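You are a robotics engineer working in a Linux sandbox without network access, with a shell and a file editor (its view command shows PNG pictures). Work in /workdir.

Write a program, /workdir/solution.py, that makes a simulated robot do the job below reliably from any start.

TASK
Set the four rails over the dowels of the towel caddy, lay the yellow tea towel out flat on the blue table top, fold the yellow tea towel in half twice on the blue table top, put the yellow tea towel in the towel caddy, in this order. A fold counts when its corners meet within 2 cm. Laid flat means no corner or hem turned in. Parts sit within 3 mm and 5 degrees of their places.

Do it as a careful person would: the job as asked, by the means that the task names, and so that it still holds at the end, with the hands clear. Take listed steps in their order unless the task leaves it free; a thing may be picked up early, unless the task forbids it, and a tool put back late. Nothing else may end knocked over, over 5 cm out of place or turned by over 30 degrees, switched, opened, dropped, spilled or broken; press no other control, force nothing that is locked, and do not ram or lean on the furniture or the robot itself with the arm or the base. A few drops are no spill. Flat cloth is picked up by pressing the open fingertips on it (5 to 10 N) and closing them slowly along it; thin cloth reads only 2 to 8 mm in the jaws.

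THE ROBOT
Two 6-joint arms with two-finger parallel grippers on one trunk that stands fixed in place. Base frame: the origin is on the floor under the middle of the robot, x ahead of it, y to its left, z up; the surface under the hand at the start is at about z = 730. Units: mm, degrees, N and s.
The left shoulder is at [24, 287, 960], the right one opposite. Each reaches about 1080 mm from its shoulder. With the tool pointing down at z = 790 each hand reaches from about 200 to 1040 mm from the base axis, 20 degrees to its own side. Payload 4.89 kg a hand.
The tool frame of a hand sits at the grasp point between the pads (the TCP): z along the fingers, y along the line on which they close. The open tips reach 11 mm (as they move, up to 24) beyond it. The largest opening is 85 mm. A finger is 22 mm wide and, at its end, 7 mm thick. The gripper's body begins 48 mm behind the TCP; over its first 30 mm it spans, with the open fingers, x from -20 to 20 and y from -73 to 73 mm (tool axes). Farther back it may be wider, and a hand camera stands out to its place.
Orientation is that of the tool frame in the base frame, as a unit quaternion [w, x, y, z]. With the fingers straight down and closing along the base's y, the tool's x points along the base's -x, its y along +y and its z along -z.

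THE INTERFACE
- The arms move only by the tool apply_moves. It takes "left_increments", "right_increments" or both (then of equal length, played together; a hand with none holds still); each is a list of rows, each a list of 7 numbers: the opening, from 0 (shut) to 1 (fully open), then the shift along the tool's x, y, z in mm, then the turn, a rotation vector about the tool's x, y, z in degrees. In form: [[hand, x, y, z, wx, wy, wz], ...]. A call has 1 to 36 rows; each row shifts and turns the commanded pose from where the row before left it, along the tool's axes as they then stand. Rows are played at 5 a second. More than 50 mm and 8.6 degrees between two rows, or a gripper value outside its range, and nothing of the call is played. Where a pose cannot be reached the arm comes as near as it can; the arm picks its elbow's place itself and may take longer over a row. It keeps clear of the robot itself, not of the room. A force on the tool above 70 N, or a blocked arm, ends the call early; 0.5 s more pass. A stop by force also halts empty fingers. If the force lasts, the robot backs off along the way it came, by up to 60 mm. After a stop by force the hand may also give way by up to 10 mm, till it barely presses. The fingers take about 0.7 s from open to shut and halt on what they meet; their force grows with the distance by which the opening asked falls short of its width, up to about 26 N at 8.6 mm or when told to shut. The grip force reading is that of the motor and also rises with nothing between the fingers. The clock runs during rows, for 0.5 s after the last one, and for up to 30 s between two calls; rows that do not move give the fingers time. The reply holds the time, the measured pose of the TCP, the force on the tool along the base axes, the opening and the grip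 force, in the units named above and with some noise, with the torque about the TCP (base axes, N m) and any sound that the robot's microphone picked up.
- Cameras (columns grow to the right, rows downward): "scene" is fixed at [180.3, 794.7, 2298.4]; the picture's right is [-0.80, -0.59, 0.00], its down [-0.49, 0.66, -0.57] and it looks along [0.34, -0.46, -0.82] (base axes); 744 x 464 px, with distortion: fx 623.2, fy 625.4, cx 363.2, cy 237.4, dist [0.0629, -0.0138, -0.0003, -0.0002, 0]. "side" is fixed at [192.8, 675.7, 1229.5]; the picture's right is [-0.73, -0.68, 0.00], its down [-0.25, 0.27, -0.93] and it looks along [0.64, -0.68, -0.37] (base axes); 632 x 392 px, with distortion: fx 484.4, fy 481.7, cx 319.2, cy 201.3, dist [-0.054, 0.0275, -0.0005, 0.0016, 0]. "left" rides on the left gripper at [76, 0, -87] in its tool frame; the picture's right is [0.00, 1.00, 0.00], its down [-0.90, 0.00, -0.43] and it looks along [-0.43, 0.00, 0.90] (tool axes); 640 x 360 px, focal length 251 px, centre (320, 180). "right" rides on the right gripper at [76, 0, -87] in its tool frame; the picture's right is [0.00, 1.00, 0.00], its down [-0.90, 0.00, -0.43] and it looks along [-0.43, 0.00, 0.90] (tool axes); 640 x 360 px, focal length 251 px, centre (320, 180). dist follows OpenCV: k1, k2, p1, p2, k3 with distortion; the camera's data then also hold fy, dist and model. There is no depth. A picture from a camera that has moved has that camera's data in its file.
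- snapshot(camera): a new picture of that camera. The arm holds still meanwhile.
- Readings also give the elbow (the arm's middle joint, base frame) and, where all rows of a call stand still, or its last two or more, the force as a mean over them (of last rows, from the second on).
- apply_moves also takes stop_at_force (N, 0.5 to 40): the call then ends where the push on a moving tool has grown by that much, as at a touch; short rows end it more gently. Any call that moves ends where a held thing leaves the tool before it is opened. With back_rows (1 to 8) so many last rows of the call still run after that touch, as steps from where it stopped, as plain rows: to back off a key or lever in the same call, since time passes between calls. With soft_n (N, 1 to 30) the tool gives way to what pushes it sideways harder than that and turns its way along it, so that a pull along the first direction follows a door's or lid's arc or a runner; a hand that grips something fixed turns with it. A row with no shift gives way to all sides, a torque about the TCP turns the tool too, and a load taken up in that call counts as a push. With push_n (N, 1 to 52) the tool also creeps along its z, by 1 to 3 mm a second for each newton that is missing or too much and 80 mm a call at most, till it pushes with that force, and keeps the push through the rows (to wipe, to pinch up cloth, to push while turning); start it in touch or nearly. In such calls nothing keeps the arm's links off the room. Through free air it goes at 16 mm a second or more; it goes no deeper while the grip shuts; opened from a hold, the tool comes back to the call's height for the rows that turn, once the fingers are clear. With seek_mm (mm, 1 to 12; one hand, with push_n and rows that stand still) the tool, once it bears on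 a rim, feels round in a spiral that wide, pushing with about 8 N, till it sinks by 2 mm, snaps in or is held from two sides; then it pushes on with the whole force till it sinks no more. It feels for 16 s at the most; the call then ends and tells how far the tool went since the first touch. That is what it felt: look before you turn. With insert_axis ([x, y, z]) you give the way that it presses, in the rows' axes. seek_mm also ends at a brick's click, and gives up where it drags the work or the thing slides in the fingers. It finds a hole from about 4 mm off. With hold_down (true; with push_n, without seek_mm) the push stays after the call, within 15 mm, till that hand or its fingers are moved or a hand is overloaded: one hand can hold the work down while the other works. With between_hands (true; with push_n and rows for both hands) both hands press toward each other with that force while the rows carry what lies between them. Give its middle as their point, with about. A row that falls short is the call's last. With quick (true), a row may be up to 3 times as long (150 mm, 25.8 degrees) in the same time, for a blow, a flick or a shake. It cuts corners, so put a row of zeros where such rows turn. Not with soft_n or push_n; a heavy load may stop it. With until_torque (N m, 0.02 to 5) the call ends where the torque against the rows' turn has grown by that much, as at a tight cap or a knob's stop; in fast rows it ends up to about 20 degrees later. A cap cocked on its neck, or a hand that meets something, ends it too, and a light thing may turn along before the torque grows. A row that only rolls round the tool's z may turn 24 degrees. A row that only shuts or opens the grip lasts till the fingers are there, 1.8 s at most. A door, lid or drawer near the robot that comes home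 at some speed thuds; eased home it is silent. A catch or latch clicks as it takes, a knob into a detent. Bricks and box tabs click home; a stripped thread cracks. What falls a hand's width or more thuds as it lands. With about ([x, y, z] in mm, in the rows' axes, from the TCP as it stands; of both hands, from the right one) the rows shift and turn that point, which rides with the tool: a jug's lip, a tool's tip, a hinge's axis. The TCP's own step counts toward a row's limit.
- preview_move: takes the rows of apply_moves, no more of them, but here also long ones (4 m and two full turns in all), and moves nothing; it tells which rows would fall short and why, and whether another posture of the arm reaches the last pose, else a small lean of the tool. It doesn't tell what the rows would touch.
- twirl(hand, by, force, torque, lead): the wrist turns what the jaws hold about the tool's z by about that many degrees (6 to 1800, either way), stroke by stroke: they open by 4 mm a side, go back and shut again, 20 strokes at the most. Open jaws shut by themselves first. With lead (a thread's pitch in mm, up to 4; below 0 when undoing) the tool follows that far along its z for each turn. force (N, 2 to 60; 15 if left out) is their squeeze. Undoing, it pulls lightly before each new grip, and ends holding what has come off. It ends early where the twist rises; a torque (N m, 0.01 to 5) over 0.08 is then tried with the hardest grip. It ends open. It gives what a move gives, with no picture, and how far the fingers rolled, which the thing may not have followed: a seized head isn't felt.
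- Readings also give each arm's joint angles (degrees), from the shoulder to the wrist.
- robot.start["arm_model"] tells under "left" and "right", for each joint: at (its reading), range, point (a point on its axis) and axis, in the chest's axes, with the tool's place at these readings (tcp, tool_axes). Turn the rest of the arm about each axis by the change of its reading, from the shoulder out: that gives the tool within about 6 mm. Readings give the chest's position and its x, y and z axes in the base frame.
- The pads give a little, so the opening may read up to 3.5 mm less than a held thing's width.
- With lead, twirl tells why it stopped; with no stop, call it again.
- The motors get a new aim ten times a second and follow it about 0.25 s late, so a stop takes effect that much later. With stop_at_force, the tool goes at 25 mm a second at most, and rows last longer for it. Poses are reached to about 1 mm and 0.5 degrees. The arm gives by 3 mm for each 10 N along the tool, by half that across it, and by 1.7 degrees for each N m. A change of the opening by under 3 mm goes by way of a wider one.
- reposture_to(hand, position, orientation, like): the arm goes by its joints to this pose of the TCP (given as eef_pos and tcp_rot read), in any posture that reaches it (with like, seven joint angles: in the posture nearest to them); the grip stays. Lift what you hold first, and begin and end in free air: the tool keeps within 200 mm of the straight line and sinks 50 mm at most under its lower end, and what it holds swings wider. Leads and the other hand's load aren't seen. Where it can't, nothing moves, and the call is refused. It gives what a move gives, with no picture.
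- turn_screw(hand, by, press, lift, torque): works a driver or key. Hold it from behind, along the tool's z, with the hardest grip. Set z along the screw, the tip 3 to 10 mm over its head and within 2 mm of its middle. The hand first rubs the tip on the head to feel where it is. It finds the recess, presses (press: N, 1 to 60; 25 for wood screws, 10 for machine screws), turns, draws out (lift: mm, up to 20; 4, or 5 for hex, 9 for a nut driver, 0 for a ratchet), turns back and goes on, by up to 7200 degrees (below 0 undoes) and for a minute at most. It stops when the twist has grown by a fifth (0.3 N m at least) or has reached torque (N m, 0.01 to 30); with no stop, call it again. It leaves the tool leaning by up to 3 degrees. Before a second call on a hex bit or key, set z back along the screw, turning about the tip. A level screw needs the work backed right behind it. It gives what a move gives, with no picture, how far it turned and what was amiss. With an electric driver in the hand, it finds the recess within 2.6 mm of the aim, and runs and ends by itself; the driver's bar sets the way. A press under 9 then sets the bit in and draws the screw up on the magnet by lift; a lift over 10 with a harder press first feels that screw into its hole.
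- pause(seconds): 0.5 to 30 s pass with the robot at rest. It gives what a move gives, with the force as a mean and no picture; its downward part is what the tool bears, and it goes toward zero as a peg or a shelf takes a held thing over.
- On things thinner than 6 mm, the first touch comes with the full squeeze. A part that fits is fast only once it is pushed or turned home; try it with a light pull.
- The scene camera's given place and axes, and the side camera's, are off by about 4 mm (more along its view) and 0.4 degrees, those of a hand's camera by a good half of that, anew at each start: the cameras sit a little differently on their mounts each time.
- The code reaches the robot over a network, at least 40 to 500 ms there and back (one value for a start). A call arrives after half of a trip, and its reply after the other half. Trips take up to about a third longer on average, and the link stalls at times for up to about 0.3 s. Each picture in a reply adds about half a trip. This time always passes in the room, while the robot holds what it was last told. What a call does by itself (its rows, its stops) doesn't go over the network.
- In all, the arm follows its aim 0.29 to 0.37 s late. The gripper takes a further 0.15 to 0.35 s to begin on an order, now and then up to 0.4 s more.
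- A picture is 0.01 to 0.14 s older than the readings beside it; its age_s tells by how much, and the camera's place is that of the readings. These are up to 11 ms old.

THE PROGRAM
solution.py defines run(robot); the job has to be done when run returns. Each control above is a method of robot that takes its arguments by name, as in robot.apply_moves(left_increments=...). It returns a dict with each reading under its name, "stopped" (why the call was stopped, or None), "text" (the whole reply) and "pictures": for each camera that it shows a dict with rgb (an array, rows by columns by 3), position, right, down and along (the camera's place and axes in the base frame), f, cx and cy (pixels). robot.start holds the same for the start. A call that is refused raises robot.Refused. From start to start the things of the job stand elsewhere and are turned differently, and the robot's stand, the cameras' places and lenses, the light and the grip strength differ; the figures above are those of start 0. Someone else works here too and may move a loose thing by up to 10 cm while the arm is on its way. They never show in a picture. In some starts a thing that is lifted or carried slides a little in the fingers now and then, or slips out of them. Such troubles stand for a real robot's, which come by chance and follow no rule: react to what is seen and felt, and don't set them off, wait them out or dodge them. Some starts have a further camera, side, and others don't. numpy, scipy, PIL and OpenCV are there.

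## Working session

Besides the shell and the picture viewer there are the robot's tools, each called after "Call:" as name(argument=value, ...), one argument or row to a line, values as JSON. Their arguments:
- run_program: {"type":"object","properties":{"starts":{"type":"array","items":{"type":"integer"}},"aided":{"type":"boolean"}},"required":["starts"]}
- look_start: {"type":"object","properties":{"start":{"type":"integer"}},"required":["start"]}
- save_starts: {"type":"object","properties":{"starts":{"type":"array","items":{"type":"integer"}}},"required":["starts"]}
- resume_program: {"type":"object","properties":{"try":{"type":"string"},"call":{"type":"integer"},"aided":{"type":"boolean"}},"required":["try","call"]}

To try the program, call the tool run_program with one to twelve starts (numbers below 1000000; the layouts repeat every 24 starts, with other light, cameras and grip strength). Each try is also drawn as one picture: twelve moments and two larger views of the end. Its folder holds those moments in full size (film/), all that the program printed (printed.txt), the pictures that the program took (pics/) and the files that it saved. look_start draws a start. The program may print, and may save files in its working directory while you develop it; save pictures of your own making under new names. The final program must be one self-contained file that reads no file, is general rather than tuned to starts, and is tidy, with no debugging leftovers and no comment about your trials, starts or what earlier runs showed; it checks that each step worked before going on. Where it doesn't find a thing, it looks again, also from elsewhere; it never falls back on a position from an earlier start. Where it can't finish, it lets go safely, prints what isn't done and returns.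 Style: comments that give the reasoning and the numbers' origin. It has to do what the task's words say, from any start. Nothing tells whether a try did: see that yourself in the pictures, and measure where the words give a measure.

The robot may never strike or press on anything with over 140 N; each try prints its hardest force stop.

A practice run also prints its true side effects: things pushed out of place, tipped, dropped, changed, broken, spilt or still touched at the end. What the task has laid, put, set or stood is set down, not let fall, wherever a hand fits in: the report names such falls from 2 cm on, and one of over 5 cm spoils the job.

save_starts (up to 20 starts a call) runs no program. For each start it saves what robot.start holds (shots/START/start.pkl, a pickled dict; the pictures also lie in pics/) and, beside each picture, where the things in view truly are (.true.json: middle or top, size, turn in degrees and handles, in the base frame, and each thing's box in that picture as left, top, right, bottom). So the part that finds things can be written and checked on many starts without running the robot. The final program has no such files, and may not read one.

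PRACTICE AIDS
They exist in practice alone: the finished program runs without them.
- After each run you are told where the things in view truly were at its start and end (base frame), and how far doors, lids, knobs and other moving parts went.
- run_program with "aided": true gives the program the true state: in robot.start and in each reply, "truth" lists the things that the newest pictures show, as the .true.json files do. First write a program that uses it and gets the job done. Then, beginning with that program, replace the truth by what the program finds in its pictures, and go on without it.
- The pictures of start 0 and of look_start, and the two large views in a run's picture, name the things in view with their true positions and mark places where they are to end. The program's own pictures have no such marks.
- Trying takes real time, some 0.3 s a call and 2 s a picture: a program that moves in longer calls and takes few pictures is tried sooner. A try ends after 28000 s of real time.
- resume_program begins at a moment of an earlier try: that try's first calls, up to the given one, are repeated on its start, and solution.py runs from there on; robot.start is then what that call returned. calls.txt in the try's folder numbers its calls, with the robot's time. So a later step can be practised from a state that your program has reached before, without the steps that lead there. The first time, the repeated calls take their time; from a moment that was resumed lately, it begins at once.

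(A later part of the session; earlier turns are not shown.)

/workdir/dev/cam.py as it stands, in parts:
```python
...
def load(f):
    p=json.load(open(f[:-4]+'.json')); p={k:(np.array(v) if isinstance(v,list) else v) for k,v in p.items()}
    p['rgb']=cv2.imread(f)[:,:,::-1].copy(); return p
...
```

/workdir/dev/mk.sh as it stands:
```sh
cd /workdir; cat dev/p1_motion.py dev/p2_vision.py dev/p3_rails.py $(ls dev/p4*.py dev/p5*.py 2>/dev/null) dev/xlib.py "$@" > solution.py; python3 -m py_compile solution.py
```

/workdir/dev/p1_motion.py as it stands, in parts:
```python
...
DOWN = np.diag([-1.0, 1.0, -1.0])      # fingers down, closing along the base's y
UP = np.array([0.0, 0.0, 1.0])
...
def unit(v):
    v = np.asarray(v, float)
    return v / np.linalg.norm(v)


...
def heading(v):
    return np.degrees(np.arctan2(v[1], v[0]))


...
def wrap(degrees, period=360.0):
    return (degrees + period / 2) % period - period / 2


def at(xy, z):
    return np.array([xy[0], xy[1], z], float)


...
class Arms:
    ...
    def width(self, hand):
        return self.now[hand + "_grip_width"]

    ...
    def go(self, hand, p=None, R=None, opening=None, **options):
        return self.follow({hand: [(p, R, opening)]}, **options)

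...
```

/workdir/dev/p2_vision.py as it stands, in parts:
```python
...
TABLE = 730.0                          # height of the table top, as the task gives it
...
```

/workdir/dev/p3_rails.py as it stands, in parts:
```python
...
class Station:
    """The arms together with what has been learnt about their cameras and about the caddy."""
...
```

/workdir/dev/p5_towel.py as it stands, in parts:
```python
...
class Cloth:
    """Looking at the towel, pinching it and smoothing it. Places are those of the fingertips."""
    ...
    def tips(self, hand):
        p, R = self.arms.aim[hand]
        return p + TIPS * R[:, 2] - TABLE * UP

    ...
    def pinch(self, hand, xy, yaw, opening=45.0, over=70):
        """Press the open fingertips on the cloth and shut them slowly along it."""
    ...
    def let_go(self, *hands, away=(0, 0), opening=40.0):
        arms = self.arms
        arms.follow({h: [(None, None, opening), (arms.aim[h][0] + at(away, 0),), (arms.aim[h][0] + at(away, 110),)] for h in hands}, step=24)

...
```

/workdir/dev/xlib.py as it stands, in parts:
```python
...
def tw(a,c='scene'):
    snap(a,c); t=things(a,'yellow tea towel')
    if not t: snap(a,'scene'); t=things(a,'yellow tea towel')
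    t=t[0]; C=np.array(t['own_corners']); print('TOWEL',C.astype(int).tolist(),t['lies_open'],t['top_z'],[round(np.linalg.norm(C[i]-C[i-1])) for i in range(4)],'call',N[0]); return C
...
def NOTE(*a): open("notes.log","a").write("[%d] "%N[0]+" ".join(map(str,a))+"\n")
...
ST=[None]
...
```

```bash
cd /workdir && cat dev/p2_vision.py dev/p3_rails.py
```

```text
# ---------------------------------------------------------------- seeing

TABLE = 730.0                          # height of the table top, as the task gives it
# Sizes of the things, in mm. The dowels stand 140 apart, half a rail's thickness inside each edge.
BOARD = np.array([316.0, 248.0])
BOARD_TOP = TABLE + 12
DOWEL_LENGTH = 14.0
RAIL_LENGTH, RAIL_THICK, RAIL_HEIGHT = 220.0, 16.0, 40.0
HOLE_PITCH = 140.0
TOWEL = np.array([500.0, 350.0])


def rotation2(degrees):
    return turn(UP, degrees)[:2, :2]


def across(v):
    return np.array([-v[1], v[0]])


class View:
    """One picture of a hand camera, with its geometry and its colours."""

    def __init__(self, picture, mount=np.zeros(6), table_colour=None, opening=FULL_OPENING):
        self.picture = picture
        self.rgb = np.asarray(picture["rgb"]).astype(np.float32)
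        self.f, self.centre = picture["f"], np.array([picture["cx"], picture["cy"]]) - 0.5
        self.remount(mount)
        # The own fingers reach up to row 215; wide open, they leave a window between them.
        self.clear = np.zeros(self.rgb.shape[:2], np.float32)
        self.clear[1:200, 1:-1] = 1
        if opening > 80:
            self.clear[200:330, 245:395] = 1
        # Colours are log ratios to the table's blue, which cancels each camera's cast and gain.
        soft = cv2.GaussianBlur(self.rgb, (0, 0), 0.8) + 4
        self.table_colour = self.bluest(soft) if table_colour is None else table_colour
        red, self.light, blue = np.moveaxis(np.log(soft / self.table_colour), 2, 0)
        self.redness, self.yellowness = red - self.light, self.light - blue

    def remount(self, mount):
        """Apply a correction (shift in mm, turn in degrees, camera axes) to the camera's given place."""
        axes = np.array([self.picture[k] for k in ("right", "down", "along")], float).T
        self.position = np.array(self.picture["position"], float) + axes @ mount[:3]
        self.axes = axes @ Rotation.from_rotvec(mount[3:], degrees=True).as_matrix()

    def bluest(self, soft):
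        colours = soft[:200].reshape(-1, 3)
        warmth = np.log(colours[:, 0] / colours[:, 2])
        return np.median(colours[warmth < np.percentile(warmth, 12) + 0.1], axis=0)

    def pixel(self, xy, z):
        xy = np.asarray(xy, float)
        points = np.concatenate([xy, np.broadcast_to(z, xy.shape[:-1])[..., None]], axis=-1)
        d = (points - self.position) @ self.axes
        return self.centre + self.f * d[..., :2] / np.maximum(d[..., 2:], 1e-3)

    def ray(self, uv):
        uv = (np.asarray(uv, float) - self.centre) / self.f
        return np.concatenate([uv, np.ones(uv.shape[:-1] + (1,))], axis=-1) @ self.axes.T

    def ground(self, uv, z):
        d = self.ray(uv)
        return self.position[:2] + d[..., :2] * (z - self.position[2]) / d[..., 2:]

    def read(self, image, xy, z):
        """An image's values where the points (xy, z) appear; zero outside the picture."""
        uv = self.pixel(xy, z)
        return ndimage.map_coordinates(image.astype(np.float32), [uv[..., 1], uv[..., 0]], order=1)

    def sees(self, xy, z):
        return self.read(self.clear, xy, z) > 0.99

    def hide_rail(self, middle, yaw, top):
        """Take what a rail covers out of the usable part of the picture."""
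        corners = middle + np.array([[1, 1], [1, -1], [-1, -1], [-1, 1]]) * [RAIL_LENGTH / 2, RAIL_THICK / 2] @ rotation2(-yaw)
        outline = np.vstack([self.pixel(corners, top), self.pixel(corners, top - RAIL_HEIGHT)])
        cv2.fillConvexPoly(self.clear, cv2.convexHull(np.clip(outline, -9999, 9999).round().astype(np.int32)), 0.0)

    # Against the table the board measures redness 0.4 and yellowness 0.6, a rail 0.45 and 0.35,
    # the towel 0.4 and 0.85. Glare and shade move these by some 0.15.
    def warm(self):
        return np.clip((self.redness + self.yellowness - 0.35) / 0.4, 0, 1)

    def brown(self):
        not_board = np.clip((0.58 - self.yellowness - 0.2 * self.light) / 0.15, 0, 1)
        return np.clip((self.redness - 0.15) / 0.17, 0, 1) * not_board

    def yellow(self):
        return self.yellowness > 0.72


def grid(low, high, cell):
    """World xy of the cells of a plan view; rows run along x and columns along y."""
    return np.stack(np.meshgrid(*(np.arange(a, b, cell) for a, b in zip(low, high)), indexing="ij"), axis=-1)


def spot_patch(view, image, size, z, low=(560, -800), high=(960, 600), cell=4.0):
    """(x, y, yaw) and contrast of the rectangle of this size that stands out most from its rim."""
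    reach = cell * np.ceil((np.linalg.norm(size) / 2 + 16) / cell)
    plan = grid(np.array(low) - reach, np.array(high) + reach, cell)
    seen = view.sees(plan, z).astype(np.float32)
    values = view.read(image, plan, z) * seen
    allowed = ((plan >= low) & (plan <= high)).all(-1)
    cells = grid([-reach] * 2, [reach + 1] * 2, cell)

    def mean(part, least_seen):
        total, share = (cv2.filter2D(a, -1, part / part.sum()) for a in (values, seen))
        return total / np.maximum(share, least_seen)

    best, highest = np.zeros(3), -np.inf
    for yaw in np.arange(-90, 90, cell * 0.75):
        local = cells @ rotation2(yaw)
        outside = (np.abs(local) - np.array(size) / 2).max(-1)
        rim = (outside > 0) & (outside < 16)
        # Each half of the rim counts by itself, or the border of a large patch would pass too.
        rims = np.maximum(mean(rim & (local[..., 1] > 0), 0.4), mean(rim & (local[..., 1] < 0), 0.4))
        score = np.where(allowed, mean(outside < 0, 0.75) - rims, -np.inf)
        if score.max() > highest:
            best, highest = np.r_[plan.reshape(-1, 2)[score.argmax()], yaw], score.max()
    return best, highest


def board_edges(view, pose, search):
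    """Pixels on the outline of the board's top within `search` mm of `pose`, and each one's side."""
    pixels, sides = [], []
    steps = np.arange(-search - 3, search + 3.1, 0.25)
    for side in range(4):
        out = direction(pose[2] + 90 * side)
        half, span = BOARD[side % 2] / 2, BOARD[1 - side % 2] / 2
        along = np.arange(4 - span, span - 3, 2.0)
        along = along[np.abs(np.abs(along) - HOLE_PITCH / 2) > 9]
        lines = pose[:2] + along[:, None, None] * across(out) + (half + steps)[:, None] * out
        # Red falls off from the bright top both to the table and to the board's own side face.
        red = view.read(view.rgb[..., 0], lines, BOARD_TOP)
        pixel_mm = np.linalg.norm(at(pose[:2] + half * out, BOARD_TOP) - view.position) / view.f
        fall = -ndimage.gaussian_filter1d(red, 2.5 * pixel_mm, axis=1, order=1)
        wood = view.read(view.warm(), lines - 2 * pixel_mm * out, BOARD_TOP)
        for line, drop, on_board, seen in zip(lines, fall, wood, view.sees(lines, BOARD_TOP)):
            k = 12 + np.argmax(drop[12:-12])
            peak = np.clip(drop[k - 12:k + 13] - drop[k] / 2, 0, None)
            if seen[k - 12:k + 13].all() and seen[len(seen) // 2] and on_board[k - 12] > 0.5 and drop[k] * pixel_mm > 1.5:
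                pixels.append(view.pixel(peak @ line[k - 12:k + 13] / peak.sum(), BOARD_TOP))
                sides.append(side)
    return np.reshape(pixels, (-1, 2)), np.array(sides, int)


def edge_misfit(view, pose, pixels, sides):
    """How far outside the board's outline at `pose` the edge pixels lie, in pixels."""
    points = view.ground(pixels, BOARD_TOP)
    out = direction(pose[2] + 90 * sides).T
    distance = np.hypot(np.linalg.norm(points - view.position[:2], axis=1), view.position[2] - BOARD_TOP)
    return (((points - pose[:2]) * out).sum(1) - BOARD[sides % 2] / 2) * view.f / distance


def fit_board(views, pose, mount, free_mount=False, searches=(14, 5, 3)):
    """Fit the board's pose, and if asked the camera's mount, to its outline in these views.

    Also returns how many edge points agree with the result on each side, and their share of all.
    """
    x = np.r_[pose, mount, -0.2]
    prior = np.r_[pose, np.zeros(6), -0.2]
    # The task puts a hand camera's error at some 2.5 mm and 0.25 degrees; the last unknown is
    # the fraction of a pixel by which blur moves every edge.
    slack = np.r_[3, 3, 1, np.full(3, 2.5), np.full(3, 0.25), 0.2]
    free = np.r_[np.ones(3), np.full(7, free_mount)].astype(bool)
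    for search in searches:
        edges = [board_edges(v, x[:3], search) for v in views]

        def misfit(values):
            x[free] = values
            for v in views:
                v.remount(x[3:9])
            errors = [edge_misfit(v, x[:3], *e) - x[9] for v, e in zip(views, edges)]
            return np.concatenate([0.3 * (x - prior) / slack * free] + errors)

        fit = optimize.least_squares(misfit, x[free], loss="soft_l1" if search > 5 else "cauchy", f_scale=0.3)
        good = np.abs(misfit(fit.x)[len(x):]) < 0.7
    sides = np.concatenate([e[1] for e in edges])
    return x[:3], x[3:9], np.bincount(sides[good], minlength=4), good.sum() / max(len(good), 1)


def find_holes(view, z, low, high):
    """Middles and contrasts of the dark round spots, of a rail hole's size, on the plane at height z."""
    plan = grid(low, high, 1.0)
    light = view.read(np.log(view.rgb[..., 0] + 6), plan, z)
    xx, yy, xy = (9 * ndimage.gaussian_filter(light, 3.0, order=o) for o in ((2, 0), (0, 2), (1, 1)))
    # The smaller curvature is large in a pit only, not in the dark gap between two rails.
    pit = (xx + yy) / 2 - np.hypot((xx - yy) / 2, xy)
    pit *= ndimage.binary_erosion(view.sees(plan, z), iterations=5)
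    holes = []
    for i, j in np.argwhere((pit == ndimage.maximum_filter(pit, 9)) & (pit > 0.04)):
        near = np.s_[i - 4:i + 5, j - 4:j + 5]
        weight = np.clip(pit[near] - pit[i, j] / 2, 0, None)
        holes.append((np.tensordot(weight, plan[near], 2) / weight.sum(), pit[i, j]))
    return holes


Rail = collections.namedtuple("Rail", "middle yaw top")


def find_rails(view, z, low, high):
    """The upright rails whose tops are at z: two holes at the right pitch, joined by dark wood."""
    holes = find_holes(view, z, low, high)
    pairs = []
    for (i, (a, first)), (j, (b, second)) in itertools.combinations(enumerate(holes), 2):
        error = abs(np.linalg.norm(b - a) - HOLE_PITCH)
        if error > 4:
            continue
        along = unit(b - a)
        top = (a + b) / 2 + grid([-56, -4], [57, 5], 4.0) @ np.array([along, across(along)])
        rims = np.array([p + 7.5 * s * along for p in (a, b) for s in (-1, 1)])
        reddish = np.mean(view.read(view.redness, top, z) > 0.22)
        dark = np.median(view.read(view.light, top, z)) < 0 and np.median(view.read(view.yellowness, top, z)) < 0.55
        even = np.std(view.read(view.light, top, z))
        if reddish > 0.9 and dark and view.read(view.redness, rims, z).min() > 0.18:
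            pairs.append((min(first, second) * (1 - error / 8) / (1 + 5 * even), i, j, (a + b) / 2, heading(along)))
    rails, used = [], set()
    for score, i, j, middle, yaw in sorted(pairs, key=lambda pair: -pair[0]):
        if score > 0.045 and not {i, j} & used:
            used |= {i, j}
            rails.append(Rail(middle, wrap(yaw, 180), z))
    return rails


def held_hole(view, expected, along, z):
    """Middle of a held rail's hole near `expected`, by its rim: what shows through it may be dark or light."""
    centres = expected + grid([-16, -2], [16.1, 2.1], 0.25) @ np.array([along, across(along)])
    spokes = direction(np.arange(0, 360, 15)).T
    inner, outer = (np.stack([view.read(image, centres[:, :, None] + radius * spokes, z)
                              for image in (view.light, view.light + view.redness)]) for radius in (3.9, 5.1))
    score = np.minimum(np.abs(outer - inner).max(0), 0.4).mean(-1)
    best = score > score.max() - 0.02
    return centres[best].mean(0) if score.max() > 0.2 else None


def held_top(view, middle, along, z):
    """Height of a held rail's top, expected near z, from how wide it looks below the camera."""
    steps = np.arange(5, 11.5, 0.1)
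    spine = middle + np.r_[-84:-77, -62:-36][:, None, None] * along
    half = []
    for side in (-1, 1):
        lines = spine + side * steps[:, None] * across(along)
        colours = np.stack([view.read(np.log(view.rgb[..., k] + 8), lines, z) for k in range(3)], axis=-1)
        change = np.linalg.norm(ndimage.gaussian_filter1d(colours, 3, axis=1, order=1), axis=-1)
        half.append(steps[change.argmax(1)])
    return view.position[2] - (view.position[2] - z) * RAIL_THICK / np.median(half[0] + half[1])


# ---------------------------------------------------------------- looking around

def slot(caddy, side):
    """A rail's place on a side of the board (0 far, 1 left, 2 near, 3 right)."""
    middle = caddy[:2] + direction(caddy[2] + 90 * side) * (BOARD[side % 2] - RAIL_THICK) / 2
    return Rail(middle, caddy[2] + (0 if side % 2 else 90), BOARD_TOP + RAIL_HEIGHT)


class Station:
    """The arms together with what has been learnt about their cameras and about the caddy."""

    def __init__(self, robot):
        self.robot = robot
        self.arms = Arms(robot)
        self.mount = {h: np.zeros(6) for h in HANDS}
        self.table_colour = {h: None for h in HANDS}
        self.caddy = None              # x, y, yaw of the board
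        self.railed = set()            # the sides that have their rail

    def view(self, hand):
        reply = self.robot.snapshot(camera=hand)
        self.arms.now.update(reply)
        view = View(reply["pictures"][hand], self.mount[hand], self.table_colour[hand], self.arms.width(hand))
        self.table_colour[hand] = view.table_colour
        return view

    def look(self, hand, xy, height, yaw=0.0):
        """A view from `height` over the table, with xy in the middle of the part that the fingers leave free."""
        # The camera sits 76 behind and 87 above the TCP; that middle is 0.2 heights ahead of it.
        p = at(xy + direction(yaw) * (76 - 0.2 * height), TABLE + height - 87)
        self.arms.go(hand, p, self.arms.lean(hand, p, facing(yaw)), FULL_OPENING, rest=1)
        return self.view(hand)

    def park(self, hand):
        self.arms.rise(hand, TABLE + 200)
        self.arms.go(hand, [560, 430 if hand == "left" else -430, TABLE + 330], DOWN)

    def caddy_in(self, view, hand):
        """The caddy's pose in this view, or None. Set rails hide the edges, so their holes stand in."""
        guess, contrast = spot_patch(view, view.warm(), BOARD, BOARD_TOP)
        NOTE("spot", guess, round(contrast, 2))
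        if contrast < 0.4:
            return None
        bare = copy.copy(view)
        bare.clear = view.clear.copy()
        if self.railed:
            rails = find_rails(view, BOARD_TOP + RAIL_HEIGHT, guess[:2] - 220, guess[:2] + 220)
            found = [(side, r) for side in self.railed for r in rails
                     if np.linalg.norm(r.middle - slot(guess, side).middle) < 45
                     and abs(wrap(r.yaw - slot(guess, side).yaw, 180)) < 6]
            if len(found) < min(len(self.railed), 2):
< truncated 23 characters >None
            guess[2] += np.median([wrap(r.yaw - slot(guess, side).yaw, 180) for side, r in found])
            guess[:2] += np.median([r.middle - slot(guess, side).middle for side, r in found], axis=0)
            for side in self.railed:
                bare.hide_rail(*slot(guess, side))
        pose, _, support, share = fit_board([bare], guess, self.mount[hand], searches=(4, 3) if self.railed else (14, 5, 3))
        NOTE("fit", guess.round(1), pose.round(2), support, round(share, 2))
        if len(self.railed) == 4:
            return guess
        both_ways = self.railed or min(support[::2].sum(), support[1::2].sum()) >= 20
        return pose if both_ways and support.sum() >= 30 and share > 0.55 else None

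    def find_caddy(self, hand="right"):
        """Check that the caddy is where it was; if it is not, search the table for it."""
        known = [] if self.caddy is None else [(self.caddy[:2], 500), (self.caddy[:2] + [40, -30], 430)]
        for xy, height in known + [((790, -150), 520), ((790, 50), 580), ((830, -350), 580)]:
            view = self.look(hand, np.array(xy), height)
            pose = self.caddy_in(view, hand)
            if pose is not None:
                # One picture is less exact than the calibration, so only a clear shift counts.
                if self.caddy is None or np.abs((pose - self.caddy) * [1, 1, 2.5]).max() > 1.5:
                    self.caddy = pose
                return view
        raise Trouble("the towel caddy is not to be seen")

    def calibrate(self, hand, looks):
        """Correct a camera's mount: the bare board must come out the same from every side and height."""
        views = [self.look(hand, self.caddy[:2] + offset, height, yaw) for offset, height, yaw in looks]
        pose, mount, support, share = fit_board(views, self.caddy, self.mount[hand], free_mount=True)
        NOTE("CAL", hand, pose.round(2), mount.round(2), support, round(share, 2))
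        if support.min() < 50 or share < 0.85:
            raise Trouble("the caddy's outline does not agree between the views")
        self.caddy, self.mount[hand] = pose, mount


# ---------------------------------------------------------------- the rails

RAIL_OPENING = 28.0                    # leaves 6 mm a side and still fits between rails 16 mm apart
RAIL_CLEAR = BOARD_TOP + 2 * RAIL_HEIGHT + 8       # a carried rail's top, to pass 8 mm over the set ones
TRIES=8


class Rails:
    """Sets the four rails with the right hand, which has both the rails and the caddy in reach."""

    def __init__(self, station):
        self.station, self.arms = station, station.arms
        self.shifts = itertools.cycle((0, -35, 35))        # a fallen rail is tried at another spot each time

    def run(self):
        station = self.station
        for _ in range(TRIES):
            side = next(s for s in (0, 2, 1, 3) if s not in station.railed)
            try:
                rail = self.next_rail()
                if rail is not None:
                    self.set_rail(rail, side)
            except Trouble as trouble:
                print("rails:", str(trouble)[:90], N[0])
                self.free_hands()
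            if len(station.railed) == 4:
                return
        raise Trouble("only %d of the four rails are set" % len(station.railed))

    def on_board(self, xy, margin=0.0):
        caddy = self.station.caddy
        return (np.abs((xy - caddy[:2]) @ rotation2(caddy[2])) < BOARD / 2 + margin).all()

    def loose_rails(self, view):
        """The rails that stand on the table or on the board, other than those that are set."""
        caddy = self.station.caddy
        rails = [r for r in find_rails(view, TABLE + RAIL_HEIGHT, (560, -820), (1040, caddy[1] + 300))
                 if r.middle[0] < 960 and not self.on_board(r.middle, 12)]
        for r in find_rails(view, BOARD_TOP + RAIL_HEIGHT, caddy[:2] - 200, caddy[:2] + 200):
            if self.on_board(r.middle) and all(np.linalg.norm(r.middle - slot(caddy, s).middle) > 15 for s in self.station.railed):
                rails.append(r)
        return rails

    def next_rail(self):
        """A standing rail, measured from close above. A fallen one is stood up first, giving None."""
        station = self.station
        wanted = 4 - len(station.railed)
        views, standing = [], []
        for offset in (None, (-30, -280), (90, -380), (-60, -420), (50, -30)):
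            views.append(station.find_caddy() if offset is None else station.look("right", station.caddy[:2] + offset, 420))
            standing += [r for r in self.loose_rails(views[-1]) if all(np.linalg.norm(r.middle - s.middle) > 15 for s in standing)]
            if len(standing) >= wanted:
                break
        else:
            fallen = self.fallen_rail(views, standing + [slot(station.caddy, s) for s in station.railed])
            if fallen is not None:
                return self.stand_up(fallen)
        NOTE("standing", len(standing), "views", len(views))
        # Nearest first, so that no rail is carried over another.
        for rough in sorted(standing, key=lambda r: abs(r.middle[1] - station.caddy[1])):
            for rail in self.loose_rails(station.look("right", rough.middle, 310, rough.yaw)):
                if np.linalg.norm(rail.middle - rough.middle) < 15:
                    return rail
        raise Trouble("no loose rail is to be seen")

    def tilt_for(self, *rails):
        """The least tipping of the hand along the rail that brings all these places within reach."""
        return next((t for t in range(0, 30, 5)
                     if all(self.arms.stretch("right", at(r.middle, r.top), facing(r.yaw, t)) <= 800 for r in rails)), 30)

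    def pick(self, rail, tilt):
        """Grip a standing rail by its middle; returns the height of the TCP over the rail's top."""
        arms, R = self.arms, facing(rail.yaw, tilt)
        along = direction(rail.yaw)
        arms.follow({"right": [(at(rail.middle, rail.top + 70), R, RAIL_OPENING), (at(rail.middle, rail.top + 32),)]})
        arms.trim("right", at(rail.middle, rail.top + 32), R, within=1.0)
        if held_hole(self.station.view("right"), rail.middle - along * HOLE_PITCH / 2, along, rail.top) is None:
            raise Trouble("the rail is no longer where it was seen")
        # The pads then cover two thirds of the rail's height; a tipped hand stays higher for its camera's sake.
        if arms.go("right", at(rail.middle, rail.top - 4 + tilt / 4), step=8, stop_at_force=6):
            raise Trouble("the fingers met something beside the rail")
        arms.go("right", opening=0)
        if abs(arms.width("right") - RAIL_THICK) > 3:
            raise Trouble("the fingers did not close on a rail")
        return arms.pose("right")[0][2] - rail.top

    def in_hand(self, over):
        """Where the held rail's middle and top are, from the TCP; it may have slid since it was gripped."""
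        view = self.station.view("right")
        if self.arms.width("right") < RAIL_THICK / 2:
            raise Slipped("the rail has left the fingers")
        p, R = self.arms.pose("right")
        along = unit(-R[:2, 0])
        top = held_top(view, p[:2], along, p[2] - over)
        NOTE("slide", round(top - (p[2] - over), 1))
        top = top if abs(top - (p[2] - over)) > 2 else p[2] - over
        hole = held_hole(view, p[:2] - along * HOLE_PITCH / 2, along, top)
        if hole is None:
            raise Trouble("the rail has slid too far in the fingers")
        return along * ((hole - p[:2]) @ along + HOLE_PITCH / 2), p[2] - top

    def set_rail(self, rail, side):
        arms, caddy = self.arms, self.station.caddy
        place = slot(caddy, side)
        tilt = self.tilt_for(rail, place)
        over = self.pick(rail, tilt)
        R = facing(place.yaw, tilt)
        # The rail turns over the middle of the board and comes to its dowels low and from inside,
        # away from the leaflet and from the table's edge.
        inside = place.middle + 45 * unit(caddy[:2] - place.middle)
        way = [rail.middle, caddy[:2], inside] if side % 2 == 0 else [rail.middle, inside]
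        arms.follow({"right": [(at(xy, RAIL_CLEAR + over), R if k else None) for k, xy in enumerate(way)]}, step=24)
        for seek in (4, 7):
            offset, over = self.in_hand(over)
            xy, seat = place.middle - offset, place.top + over
            hover = seat + DOWEL_LENGTH + 6
            arms.follow({"right": [(at(inside, hover),), (at(xy, hover),)]}, step=16)
            arms.trim("right", at(xy, hover), R)
            arms.go("right", at(xy, seat - 3), step=4, stop_at_force=4)
            NOTE("side", side, "tilt", tilt, "off", offset.round(1), "contact", (arms.pose("right")[0] - at(xy, seat)).round(1))
            if arms.pose("right")[0][2] > seat + 4:
                arms.press("right", 15, seek_mm=seek)
                NOTE("  seek", (arms.pose("right")[0] - at(xy, seat)).round(1))
            if abs(arms.pose("right")[0][2] - seat) < 6:
                break
            arms.follow({"right": [(at(arms.aim["right"][0], hover),), (at(inside, hover), R)]}, step=12)
        else:
            raise Trouble("the rail did not find its dowels")
        arms.press("right", 20, rows=5)
        place = place._replace(middle=arms.pose("right")[0][:2] + offset)      # a seek may drag the caddy along
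        arms.go("right", arms.aim["right"][0] + 3 * UP, opening=RAIL_OPENING)
        arms.rise("right", place.top + 70)
        self.check_seat(place)
        self.station.railed.add(side)

    def check_seat(self, place):
        inward = unit(self.station.caddy[:2] - place.middle)
        for shift, height in ((25, 330), (80, 400)):
            view = self.station.look("right", place.middle + shift * inward, height, place.yaw)
            for r in find_rails(view, place.top, place.middle - 130, place.middle + 130):
                NOTE("  seat", (r.middle - place.middle).round(1), round(wrap(r.yaw - place.yaw, 180), 1))
                if np.linalg.norm(r.middle - place.middle) < 5 and abs(wrap(r.yaw - place.yaw, 180)) < 3:
                    return
        raise Trouble("the rail is not seen in its place")

    def put_on_board(self, hand, xy, opening):
        """Put a held rail down on the board, which is flat, free and far from the table's edges."""
        arms, caddy = self.arms, self.station.caddy
        tilt = np.degrees(np.arcsin(-arms.aim[hand][1][2, 0]))
        arms.rise(hand, RAIL_CLEAR + 5, step=24)
        arms.go(hand, at(xy, RAIL_CLEAR + 5), facing(caddy[2], tilt), step=24)
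        arms.go(hand, at(xy, BOARD_TOP + 10), step=6, stop_at_force=4)
        arms.go(hand, arms.aim[hand][0] + UP, opening=opening)
        arms.rise(hand, RAIL_CLEAR + 40)

    def free_hands(self):
        """After trouble: set down what is still held, and get clear."""
        arms = self.arms
        for hand in HANDS:
            with contextlib.suppress(Trouble):
                if arms.opening[hand] == 0 and arms.width(hand) > RAIL_THICK / 2:
                    spot = self.station.caddy[:2] + [-10, 45 if hand == "left" else 0]
                    self.put_on_board(hand, spot, arms.width(hand) + 12)
            arms.get_clear(hand, RAIL_CLEAR + 60)
        self.station.park("left")

    def fallen_rail(self, views, upright):
        """(x, y, yaw) of the brown bar that is none of the upright rails, or None."""
        def bar(view, low, high, cell):
            for rail in upright:
                view.hide_rail(*rail)
            return spot_patch(view, view.brown(), (RAIL_LENGTH, RAIL_HEIGHT), TABLE + RAIL_THICK + 6, low, high, cell)

        bars = [bar(view, (600, -760), (950, self.station.caddy[1] + 200), 4.0) for view in views]
        NOTE("bars", *[np.r_[b[0], round(b[1], 2)] for b in bars])
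        for rough, _ in sorted(bars, key=lambda b: -b[1])[:3]:
            view = self.station.look("right", rough[:2], 380, rough[2])
            pose, contrast = bar(view, rough[:2] - 30, rough[:2] + 30, 2.0)
            NOTE("fallen", rough, pose, round(contrast, 2))
            if contrast > 0.25:
                return pose
        return None

    def pick_lying(self, pose, shift, tilt=0):
        """Grip a fallen rail across its width, `shift` from its middle."""
        arms = self.arms
        grip, R = pose[:2] + shift * direction(pose[2]), facing(pose[2], tilt)
        arms.follow({"right": [(at(grip, TABLE + 130), R, 60), (at(grip, TABLE + 85),)]})
        arms.go("right", at(grip, TABLE + 10), step=6, stop_at_force=4)
        arms.go("right", arms.aim["right"][0] + 5 * UP)
        arms.go("right", opening=0)
        NOTE("lying", arms.pose("right")[0], arms.width("right"))
        if not RAIL_THICK - 3 < arms.width("right") < RAIL_HEIGHT + 6:
            arms.go("right", opening=60)
            raise Trouble("the fallen rail was not caught")

    def stand_up(self, pose):
        """Bring a fallen rail to the middle of the board, where it lies flat, and roll it upright there."""
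        arms, caddy = self.arms, self.station.caddy
        if np.abs((pose - caddy) * [1, 1, 2]).max() > 45:
            if pose[1] > -400 and pose[2] < -45:
                pose = pose + [0, 0, 180]          # across the table, the hand can only tip away from its shoulder
            self.pick_lying(pose, next(self.shifts), self.tilt_for(Rail(pose[:2], pose[2], TABLE + 30)))
            return self.put_on_board("right", caddy[:2], arms.width("right") + 14)
        self.pick_lying(pose, 45)
        if arms.width("right") < RAIL_HEIGHT - 5:
            return self.put_on_board("right", caddy[:2] + [45, 0], RAIL_OPENING)
        # Each hand gives half of the quarter roll by leaning toward the other. The rail's middle lies
        # 17 mm beyond the giving TCP; the taking hand grips 4 mm below the face that is to be the top.
        middle = at(caddy[:2] + [-15, 45], RAIL_CLEAR)
        ahead = np.array([1.0, 0.0, 0.0])
        giving, taking = turn(ahead, 45) @ DOWN, turn(ahead, -45) @ DOWN
        give = middle + 45 * ahead - 17 * giving[:, 2]
        take = middle - 40 * ahead - 16 * taking[:, 2]
        arms.follow({"left": [(take - 200 * taking[:, 2], taking, 40)]})
        arms.rise("right", RAIL_CLEAR, step=24)
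        arms.follow({"right": [(give, giving)]}, step=24)
        arms.go("left", take - 45 * taking[:, 2])
        arms.go("left", take, step=8, stop_at_force=6)
        arms.go("left", opening=0)
        NOTE("handover", arms.width("left"), arms.force("left"), arms.pose("left")[0] - take, arms.pose("right")[0] - give)
        if abs(arms.width("left") - RAIL_THICK) > 4:
            arms.follow({"left": [(None, None, 40), (take - 200 * taking[:, 2],)]})
            raise Trouble("the left hand missed the rail")
        arms.go("right", opening=60)
        arms.go("right", give - 200 * giving[:, 2])
        self.put_on_board("left", middle[:2] - 40 * ahead[:2], RAIL_OPENING)
        self.station.park("left")
```

```bash
cd /workdir && cat dev/ex18.py; cat dev/n.sh dev/r.sh dev/last.sh dev/mont.py; ls runs | tail -20; ls runs/028_start14 runs/028_start14/pics
```

```text
def tipped(xy,z,R): return at(xy,z)-24*R[:,2]
def pinch1(a,h,P,R,w,force=7):
    a.follow({h:[(tipped(P,800,R),R,w),(tipped(P,744,R),)]})
    a.go(h,tipped(P,712,R),step=6,stop_at_force=4)
    a.follow({h:[(None,None,w)]+[(None,None,w*(1-i/3)) for i in (1,2,3)]},push_n=force)
    print('PINCH',a.width(h))
def main(robot):
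    a=Arms(robot); y0=-1; L='left'
    a.opening={h:25 for h in HANDS}
    a.follow({h:[(a.aim[h][0]+[-10,0,100],)] for h in HANDS})
    a.follow({'right':[([560,y0-330,1000],DOWN)],'left':[([620,y0+300,1000],DOWN,85)]})
    C=tw(a,'left')
    r=(C[0]+C[3])[:2]/2; l=(C[1]+C[2])[:2]/2
    v=unit(l-r); u=np.array([v[1],-v[0]]); R=facing(heading(u))
    bite,w,off,tilt=BITE,W,OFF,TILT
    P=r-u*off+v*(bite-w/2)
    pinch1(a,L,P,R,w)
    a.go(L,tipped(P,760,R),step=15); tw(a,L)
    roll=lambda t: turn(at(u,0),-t)@R
    a.follow({L:[(tipped(P-v*20,850,R),),(tipped(P-v*40,935,roll(tilt*.5)),roll(tilt*.5))]},step=25); C=tw(a,L); snap(a,'side')
    l=(C[1]+C[2])[:2]/2; Q=l-u*off-v*bite
    a.follow({L:[(tipped(Q-v*s,z,roll(tilt)),roll(tilt)) for s,z in ((120,875),(40,800))]},step=25); snap(a,'side')
    a.follow({L:[(tipped(Q-v*s,z,roll(tilt)),) for s,z in ((0,770),(0,744))]},step=15); tw(a,L); snap(a,'side')
    a.go(L,opening=20); tw(a,L)
    a.follow({L:[(tipped(Q+v*60,748,roll(tilt)),),(tipped(Q+v*90,830,roll(tilt)),)]},step=15)
    a.go(L,at(Q-v*80+[30,0],900),DOWN,85,rest=1); tw(a,L); snap(a,'side')
BITE,W,OFF,TILT=46,55,85,50
cd /workdir; date; n=$(ls -d runs/* | tail -1 | cut -c1-8)
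for d in ${n}_*; do echo "== $d"; grep -v -E "${1:-^$}" $d/notes.log | cut -c1-${3:-170} | tail -${2:-40}; [ -f $d/trace.log ] && tail -7 $d/trace.log | grep File | cut -c1-80; done
# montage of plan pictures: last $1 per start of the latest run
cd /workdir; n=$(ls -d runs/* | tail -1 | cut -c1-8)
python3 - "$n" "$@" <<'P'
import sys,glob,cv2,numpy as np
sys.path.insert(0,'dev'); from mont import mont
n,k=sys.argv[1],int(sys.argv[2]); sc=float(sys.argv[3]) if len(sys.argv)>3 else 0.5
cols=int(sys.argv[4]) if len(sys.argv)>4 else k
ims=[]
for d in sorted(glob.glob(n+'_*')):
    fs=sorted(glob.glob(d+'/o*.png'))[-k:]
    for f in fs:
        i=cv2.imread(f)[30:400,100:660].copy(); cv2.putText(i,d.split('start')[1]+':'+f[-8:-4],(3,24),0,0.9,(0,255,0),2); ims.append(i)
    ims+=[np.zeros((370,560,3),np.uint8)]*(k-len(fs))
mont(ims,'/tmp/m.jpg',cols,sc)
P
cd /workdir; date; d=$(ls -d runs/* | tail -1); echo $d; grep -E "TOWEL|PINCH" $d/printed.txt; python3 dev/mont.py ${2:-3} ${3:-0.8} $(ls $d/pics/*.png | tail -$1)
import sys,cv2,numpy as np
def mont(files,out,cols=2,scale=1.0):
    ims=[cv2.imread(f) if isinstance(f,str) else f for f in files]
    ims=[cv2.resize(i,None,fx=scale,fy=scale,interpolation=cv2.INTER_CUBIC if scale>1 else cv2.INTER_AREA) for i in ims]
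    H=max(i.shape[0] for i in ims);W=max(i.shape[1] for i in ims)
    rows=(len(ims)+cols-1)//cols
    M=np.zeros((rows*H,cols*W,3),np.uint8)
    for k,i in enumerate(ims):
        M[k//cols*H:k//cols*H+i.shape[0],k%cols*W:k%cols*W+i.shape[1]]=i
        if isinstance(files[k],str): cv2.putText(M,files[k].split('/')[-1][:-4],(k%cols*W+3,k//cols*H+14),0,0.5,(0,255,0),1)
    cv2.imwrite(out,M,[cv2.IMWRITE_JPEG_QUALITY,90])
if __name__=='__main__':
    mont(sys.argv[3:],'/tmp/m.jpg',int(sys.argv[1]),float(sys.argv[2]))
025_start3
025_start4
025_start5
025_start6
025_start7
026_start11
026_start2
026_start4
027_start0
027_start1
027_start11
027_start14
027_start2
027_start4
028_start0
028_start1
028_start11
028_start14
028_start2
028_start3
runs/028_start14:
calls.txt
film
film.png
h0017.png
h0020.png
h0022.png
h0032.png
h0035.png
h0037.png
h0039.png
h0041.png
h0043.png
h0045.png
moves.log
notes.log
o0010.png
o0057.png
pics
printed.txt
solution.py
trace.log

runs/028_start14/pics:
000_left.json
000_left.png
000_right.json
000_right.png
000_scene.json
000_scene.png
000_side.json
000_side.png
005_right.json
005_right.png
010_left.json
010_left.png
012_left.json
012_left.png
022_right.json
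022_right.png
026_right.json
026_right.png
028_right.json
028_right.png
032_right.json
032_right.png
041_left.json
041_left.png
045_left.json
045_left.png
047_left.json
047_left.png
049_left.json
049_left.png
052_left.json
052_left.png
054_left.json
054_left.png
057_left.json
057_left.png
060_left.json
060_left.png
073_left.json
073_left.png
```

```bash
cd /workdir && cat runs/028_start14/notes.log | cut -c1-200; tail -12 runs/028_start14/moves.log | cut -c1-200; sh dev/r.sh 2 0.6 4
```

```text
[4] spot [780. -80.   0.] 0.98
[4] fit [780. -80.   0.] [778.26 -78.37   0.03] [103 137 103 137] 1.0
[14] pinch left [765. 305.] -85 4.4
[22] tip [807. 192. 805.] miss 1.3 length 335
[22] TRUE hang [[701,277,920],[805,196,785],[672,142,968],[664,241,1106]] 0.12 1168.0 [193, 189, 233, 170]
[26] took right 1.8
[37] tip [1154.  115.  609.] miss 5.5 length 693
[37] TRUE hang [[741,169,855],[734,175,1296],[734,133,1056],[777,228,776]] 0.1 1333.0 [105, 441, 244, 299]
[41] tip [808. 225. 778.] miss 11.1 length 523
[41] TRUE hang [[741,169,855],[734,175,1296],[734,133,1056],[777,229,776]] 0.1 1333.0 [106, 441, 244, 299]
[45] tip [770. 225. 806.] miss 1.9 length 495
[45] TRUE hang [[741,170,855],[734,175,1296],[734,133,1056],[778,229,776]] 0.11 1333.0 [105, 441, 244, 299]
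[49] took left 1.9
[51] stretch 600 551.0 [-1.6 -2.1  0.5] [0.2 2.4 0. ]
[51] TRUE diagonal [[773,392,835],[768,20,1074],[720,212,909],[764,575,1063]] 0.22 1121.0 [292, 442, 258, 397]
[57] flap [920. 382.] 374 -171
[57] TRUE flaps [[922,382,734],[686,88,866],[784,177,733],[692,554,731]] 0.55 904.0 [287, 399, 188, 388]
[61] pinch left [898. 378.] -81 0.3
left [ 909.8  620.4 1060.1] [908.6, 619.4, 1060.5] [0.3, -1.1, -1.1] 1.9 28.1 96.5 52 
right [ 911.6   68.5 1060.1] [909.6, 68.3, 1059.2] [-0.4, 0.7, 0.3] 1.8 27.8 96.5 52 
left [904.8 620.4 990.1] [905.4, 620.7, 990.8] [0.2, -0.6, -0.6] 1.9 28.1 98.6 53 
right [906.6  68.5 990.1] [905.0, 68.9, 988.3] [-0.7, 0.8, 0.2] 1.8 27.6 98.6 53 
left [676.4 605.9 770.8] [676.6, 606.1, 769.6] [-0.5, -0.6, 0.8] 1.9 27.3 101.6 54 
right [671.6  73.5 880.1] [670.8, 75.0, 882.1] [-0.5, -0.1, -0.3] 1.8 28.0 101.6 54 
left [676.4 635.9 880.8] [676.4, 636.5, 878.0] [0.2, 0.8, 0.3] 40.2 0.0 104.5 55 
left [ 772.3  405.7 1203. ] [772.4, 408.7, 1199.8] [0.1, 0.3, 0.2] 84.8 0.0 107.3 56 
left [898.  378.3 824. ] [898.2, 379.6, 821.7] [-0.1, 1.0, 0.3] 45.5 0.1 111.2 58 
left [898.  378.3 734. ] [898.3, 379.9, 753.3] [-0.5, 0.2, 2.1] 45.5 0.0 115.1 59 stopped in row 14 (left hand): the force on the tool changed by as muc
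left [898.3 379.9 753.3] [899.3, 380.7, 755.3] [-0.3, -1.4, 6.1] 0.3 23.0 119.1 60 
left [899.3 380.7 767.3] [898.2, 380.8, 763.3] [0.4, 1.5, 0.4] 0.3 22.4 120.2 61 
```

View /tmp/m.jpg

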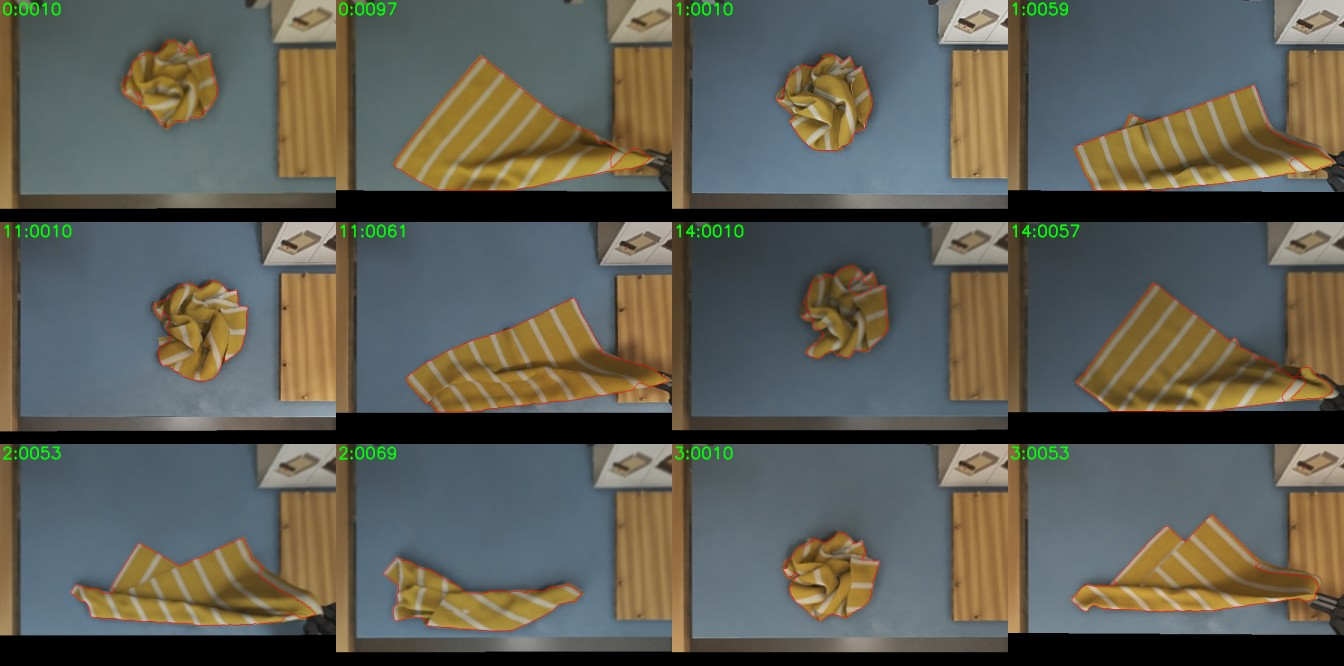

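```bash
cd /workdir && tail -8 runs/027_start4/notes.log | cut -c1-200; tail -3 runs/027_start4/calls.txt | cut -c1-200; head -3 runs/027_start4/calls.txt | cut -c1-200; cat runs/027_start4/printed.txt | tail -5; ls runs/027_start4/pics | tail -4; python3 - <<'P'
import pickle,glob
import json
f=sorted(glob.glob('shots/*/pics/*scene.true.json'))[0]
for t in json.load(open(f)) if isinstance(json.load(open(f)),list) else json.load(open(f))['things']:
    if 'towel' in t['name']: print(json.dumps(t)[:900])
P
```

```text
[59] flap [856. 308.] 411 -169
[59] TRUE flaps [[860,306,731],[622,-38,819],[758,120,731],[580,481,699]] 0.54 861.0 [332, 427, 226, 404]
[63] pinch left [835. 304.] -79 2.0
[66] stretch 500 458.0 [-0.5 -2.6 -0.3] [-0.8  1.9  0.1]
[67] TRUE hem [[820,551,1126],[801,81,1139],[769,39,886],[797,520,816]] 0.11 1181.0 [312, 471, 258, 487]
[77] TRUE laid [[575,558,647],[574,94,554],[752,23,731],[848,506,731]] 0.66 737.0 [290, 473, 261, 492]
[89] TRUE smoothed [[570,513,651],[571,98,604],[800,24,731],[856,512,731]] 0.74 748.0 [297, 418, 272, 491]
[99] TRUE smoothed [[590,535,731],[601,42,731],[957,53,731],[945,546,731]] 1.0 736.0 [355, 493, 356, 493]
97 185.8 s apply_moves
98 188.9 s apply_moves
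99 189.0 s snapshot
1 1.6 s apply_moves
2 3.3 s apply_moves
3 5.6 s apply_moves
112_left.json
112_left.png
124_left.json
124_left.png
{"name": "yellow tea towel", "centre": [858.0, 268.0, 754.0], "corners": [[846.0, 154.0, 737.0], [965.0, 277.0, 731.0], [854.0, 392.0, 746.0], [746.0, 282.0, 743.0]], "top_z": 797.0, "own_corners": [[905.0, 352.0, 733.0], [953.0, 243.0, 733.0], [889.0, 237.0, 793.0], [831.0, 342.0, 754.0]], "lies_open": 0.21, "box": [238, 274, 318, 347]}
{"name": "towel caddy", "top": [785.0, -125.0, 742.0], "size": [216.0, 284.0], "yaw": -90.0}
{"name": "towel caddy", "centre": [785.0, -125.0, 743.0], "size": [248.0, 316.0, 26.0], "yaw": -90.0, "tilt": 0, "foot_top_z": [730.0, 756.0], "box": [315, 183, 445, 276]}
```

```bash
cd /workdir && cat > dev/ex20.py <<'E'
class Fake: pass
def main(robot):
    st=Station(robot); ST[0]=st; a=st.arms
    c=Cloth.__new__(Cloth); c.station,c.arms=st,a
    kinds={'a':(20,10,90,40),'b':(22,30,90,45),'c':(15.5,15.5,45,45),'d':(28,28,45,45),'e':(25,25,135,45),'f':(30,22,0,45),'g':(22,22,45,50),'h':(22,22,90,50)}
    order='abcdefghbcdefghacdefghab'
    for n,k in enumerate(order):
        a.go('left',[720,300,1200],DOWN,85); C=tw(a,'left')[:,:2]
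        i=n%4; j=i^1; m=3-i
        u=unit(C[j]-C[i]); v=unit(C[m]-C[i]); s,t,ang,w=kinds[k]
        close=np.cos(np.radians(ang))*u+np.sin(np.radians(ang))*v
        P=C[i]+s*u+t*v; yaw=wrap(heading(close)+90+20,180)-20
        try: c.pinch('left',P,yaw,w)
        except Slipped: pass
        w1=a.width('left'); p=a.aim['left'][0]
        a.go('left',p+at(20*(u+v),70),step=20); w2=a.width('left')
        D=tw(a,'left'); tips=c.tips('left')+TABLE*UP
        NOTE('TRIAL',k,i,round(yaw),w1,w2,'corner-tips',(D[i]-tips).round())
        a.go('left',p+at(-4*(u+v),0),step=20); c.let_go('left')
        a.go('left',[720,300,1200],DOWN,85); D=tw(a,'left')[:,:2]
        NOTE('   after',(D[i]-C[i]).round(),round(np.linalg.norm(D[i]-D[i^2])))
E
sh dev/mk.sh dev/ex20.py
```

```text
(no output)
```

Call:
resume_program(
  try="runs/027_start4",
  call=99,
  aided=true,
)

```text
start 4: the program ran to its end; ended at 757 s after 288 calls; force stops 0; side effects: none; picture: runs/029_start4/film.png
truly, at the start (base frame, mm): caddy rail middle [730.0, -300.0, 750.0], turned -1.0 degrees; caddy rail middle [717.0, -342.0, 750.0], turned -2.0 degrees; caddy rail middle [775.0, -382.0, 750.0], turned 0.0 degrees; caddy rail middle [799.0, -450.0, 750.0], turned 9.0 degrees; yellow tea towel middle [811.0, 307.0, 754.0], its own corners [[887.0, 383.0, 731.0], [885.0, 245.0, 731.0], [824.0, 245.0, 803.0], [783.0, 405.0, 731.0]], 22% lying open; blue table top top [860.0, 10.0, 730.0], turned -90.0 degrees; towel caddy top [785.0, -125.0, 742.0], turned -90.0 degrees; towel caddy middle [785.0, -125.0, 743.0], turned -90.0 degrees
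truly, at the end (base frame, mm): caddy rail middle [730.0, -300.0, 750.0], turned -1.0 degrees; caddy rail middle [717.0, -342.0, 750.0], turned -2.0 degrees; caddy rail middle [775.0, -382.0, 750.0], turned 0.0 degrees; caddy rail middle [799.0, -450.0, 750.0], turned 9.0 degrees; yellow tea towel middle [769.0, 291.0, 732.0], its own corners [[598.0, 533.0, 731.0], [598.0, 44.0, 735.0], [950.0, 50.0, 731.0], [885.0, 513.0, 738.0]], 97% lying open; blue table top top [860.0, 10.0, 730.0], turned -90.0 degrees; towel caddy top [785.0, -125.0, 742.0], turned -90.0 degrees
612, 531, 736], [611, 46, 731], [948, 48, 740], [905, 512, 731]] 0.96 746.0 [294, 485, 337, 466] call 204
TOWEL [[612, 531, 736], [611, 46, 731], [948, 48, 740], [905, 512, 731]] 0.96 746.0 [294, 485, 337, 466] call 206
TOWEL [[598, 520, 738], [645, 88, 795], [935, 34, 739], [900, 503, 731]] 0.93 824.0 [303, 438, 300, 470] call 212
TOWEL [[598, 520, 738], [596, 44, 737], [935, 34, 739], [900, 503, 731]] 0.97 745.0 [303, 476, 339, 470] call 216
TOWEL [[598, 520, 738], [596, 44, 737], [935, 34, 739], [900, 503, 731]] 0.97 745.0 [303, 476, 339, 470] call 218
TOWEL [[599, 518, 737], [611, 36, 737], [918, 74, 828], [908, 491, 731]] 0.91 829.0 [310, 482, 322, 428] call 224
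TOWEL [[600, 517, 737], [612, 37, 737], [938, 34, 761], [909, 489, 731]] 0.94 761.0 [310, 480, 327, 457] call 228
TOWEL [[600, 517, 737], [612, 37, 737], [938, 34, 761], [909, 489, 731]] 0.94 761.0 [310, 480, 327, 457] call 230
TOWEL [[605, 522, 735], [612, 37, 737], [958, 44, 733], [906, 459, 792]] 0.91 830.0 [313, 485, 346, 422] call 236
TOWEL [[600, 523, 737], [612, 39, 737], [957, 43, 733], [911, 505, 731]] 0.99 751.0 [312, 484, 345, 464] call 240
TOWEL [[600, 523, 737], [612, 39, 737], [957, 43, 733], [911, 505, 731]] 0.99 751.0 [312, 484, 345, 464] call 242
TOWEL [[643, 481, 801], [604, 57, 737], [949, 59, 733], [896, 523, 731]] 0.92 825.0 [266, 431, 345, 467] call 248
TOWEL [[616, 516, 731], [604, 57, 737], [948, 61, 733], [896, 523, 731]] 0.96 751.0 [280, 459, 344, 465] call 252
TOWEL [[616, 516, 731], [604, 57, 737], [948, 61, 733], [896, 523, 731]] 0.96 751.0 [280, 459, 344, 465] call 254
TOWEL [[616, 516, 731], [638, 76, 797], [931, 51, 731], [896, 523, 731]] 0.91 827.0 [280, 445, 301, 473] call 260
TOWEL [[616, 516, 731], [575, 53, 735], [927, 48, 731], [897, 524, 731]] 0.98 749.0 [281, 465, 352, 477] call 264
TOWEL [[616, 516, 731], [575, 53, 735], [927, 48, 731], [897, 524, 731]] 0.98 749.0 [281, 465, 352, 477] call 266
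TOWEL [[610, 519, 731], [595, 41, 735], [893, 74, 807], [898, 527, 731]] 0.94 822.0 [288, 478, 308, 459] call 272
TOWEL [[599, 518, 731], [601, 38, 735], [946, 50, 731], [903, 528, 731]] 0.97 750.0 [304, 480, 345, 480] call 276
TOWEL [[599, 518, 731], [601, 38, 735], [946, 50, 731], [903, 528, 731]] 0.97 750.0 [304, 480, 345, 480] call 278
TOWEL [[603, 533, 731], [598, 42, 735], [949, 49, 731], [848, 498, 791]] 0.92 827.0 [255, 491, 351, 464] call 284
TOWEL [[598, 533, 731], [598, 44, 735], [950, 50, 731], [885, 513, 738]] 0.97 752.0 [288, 489, 352, 468] call 288
```

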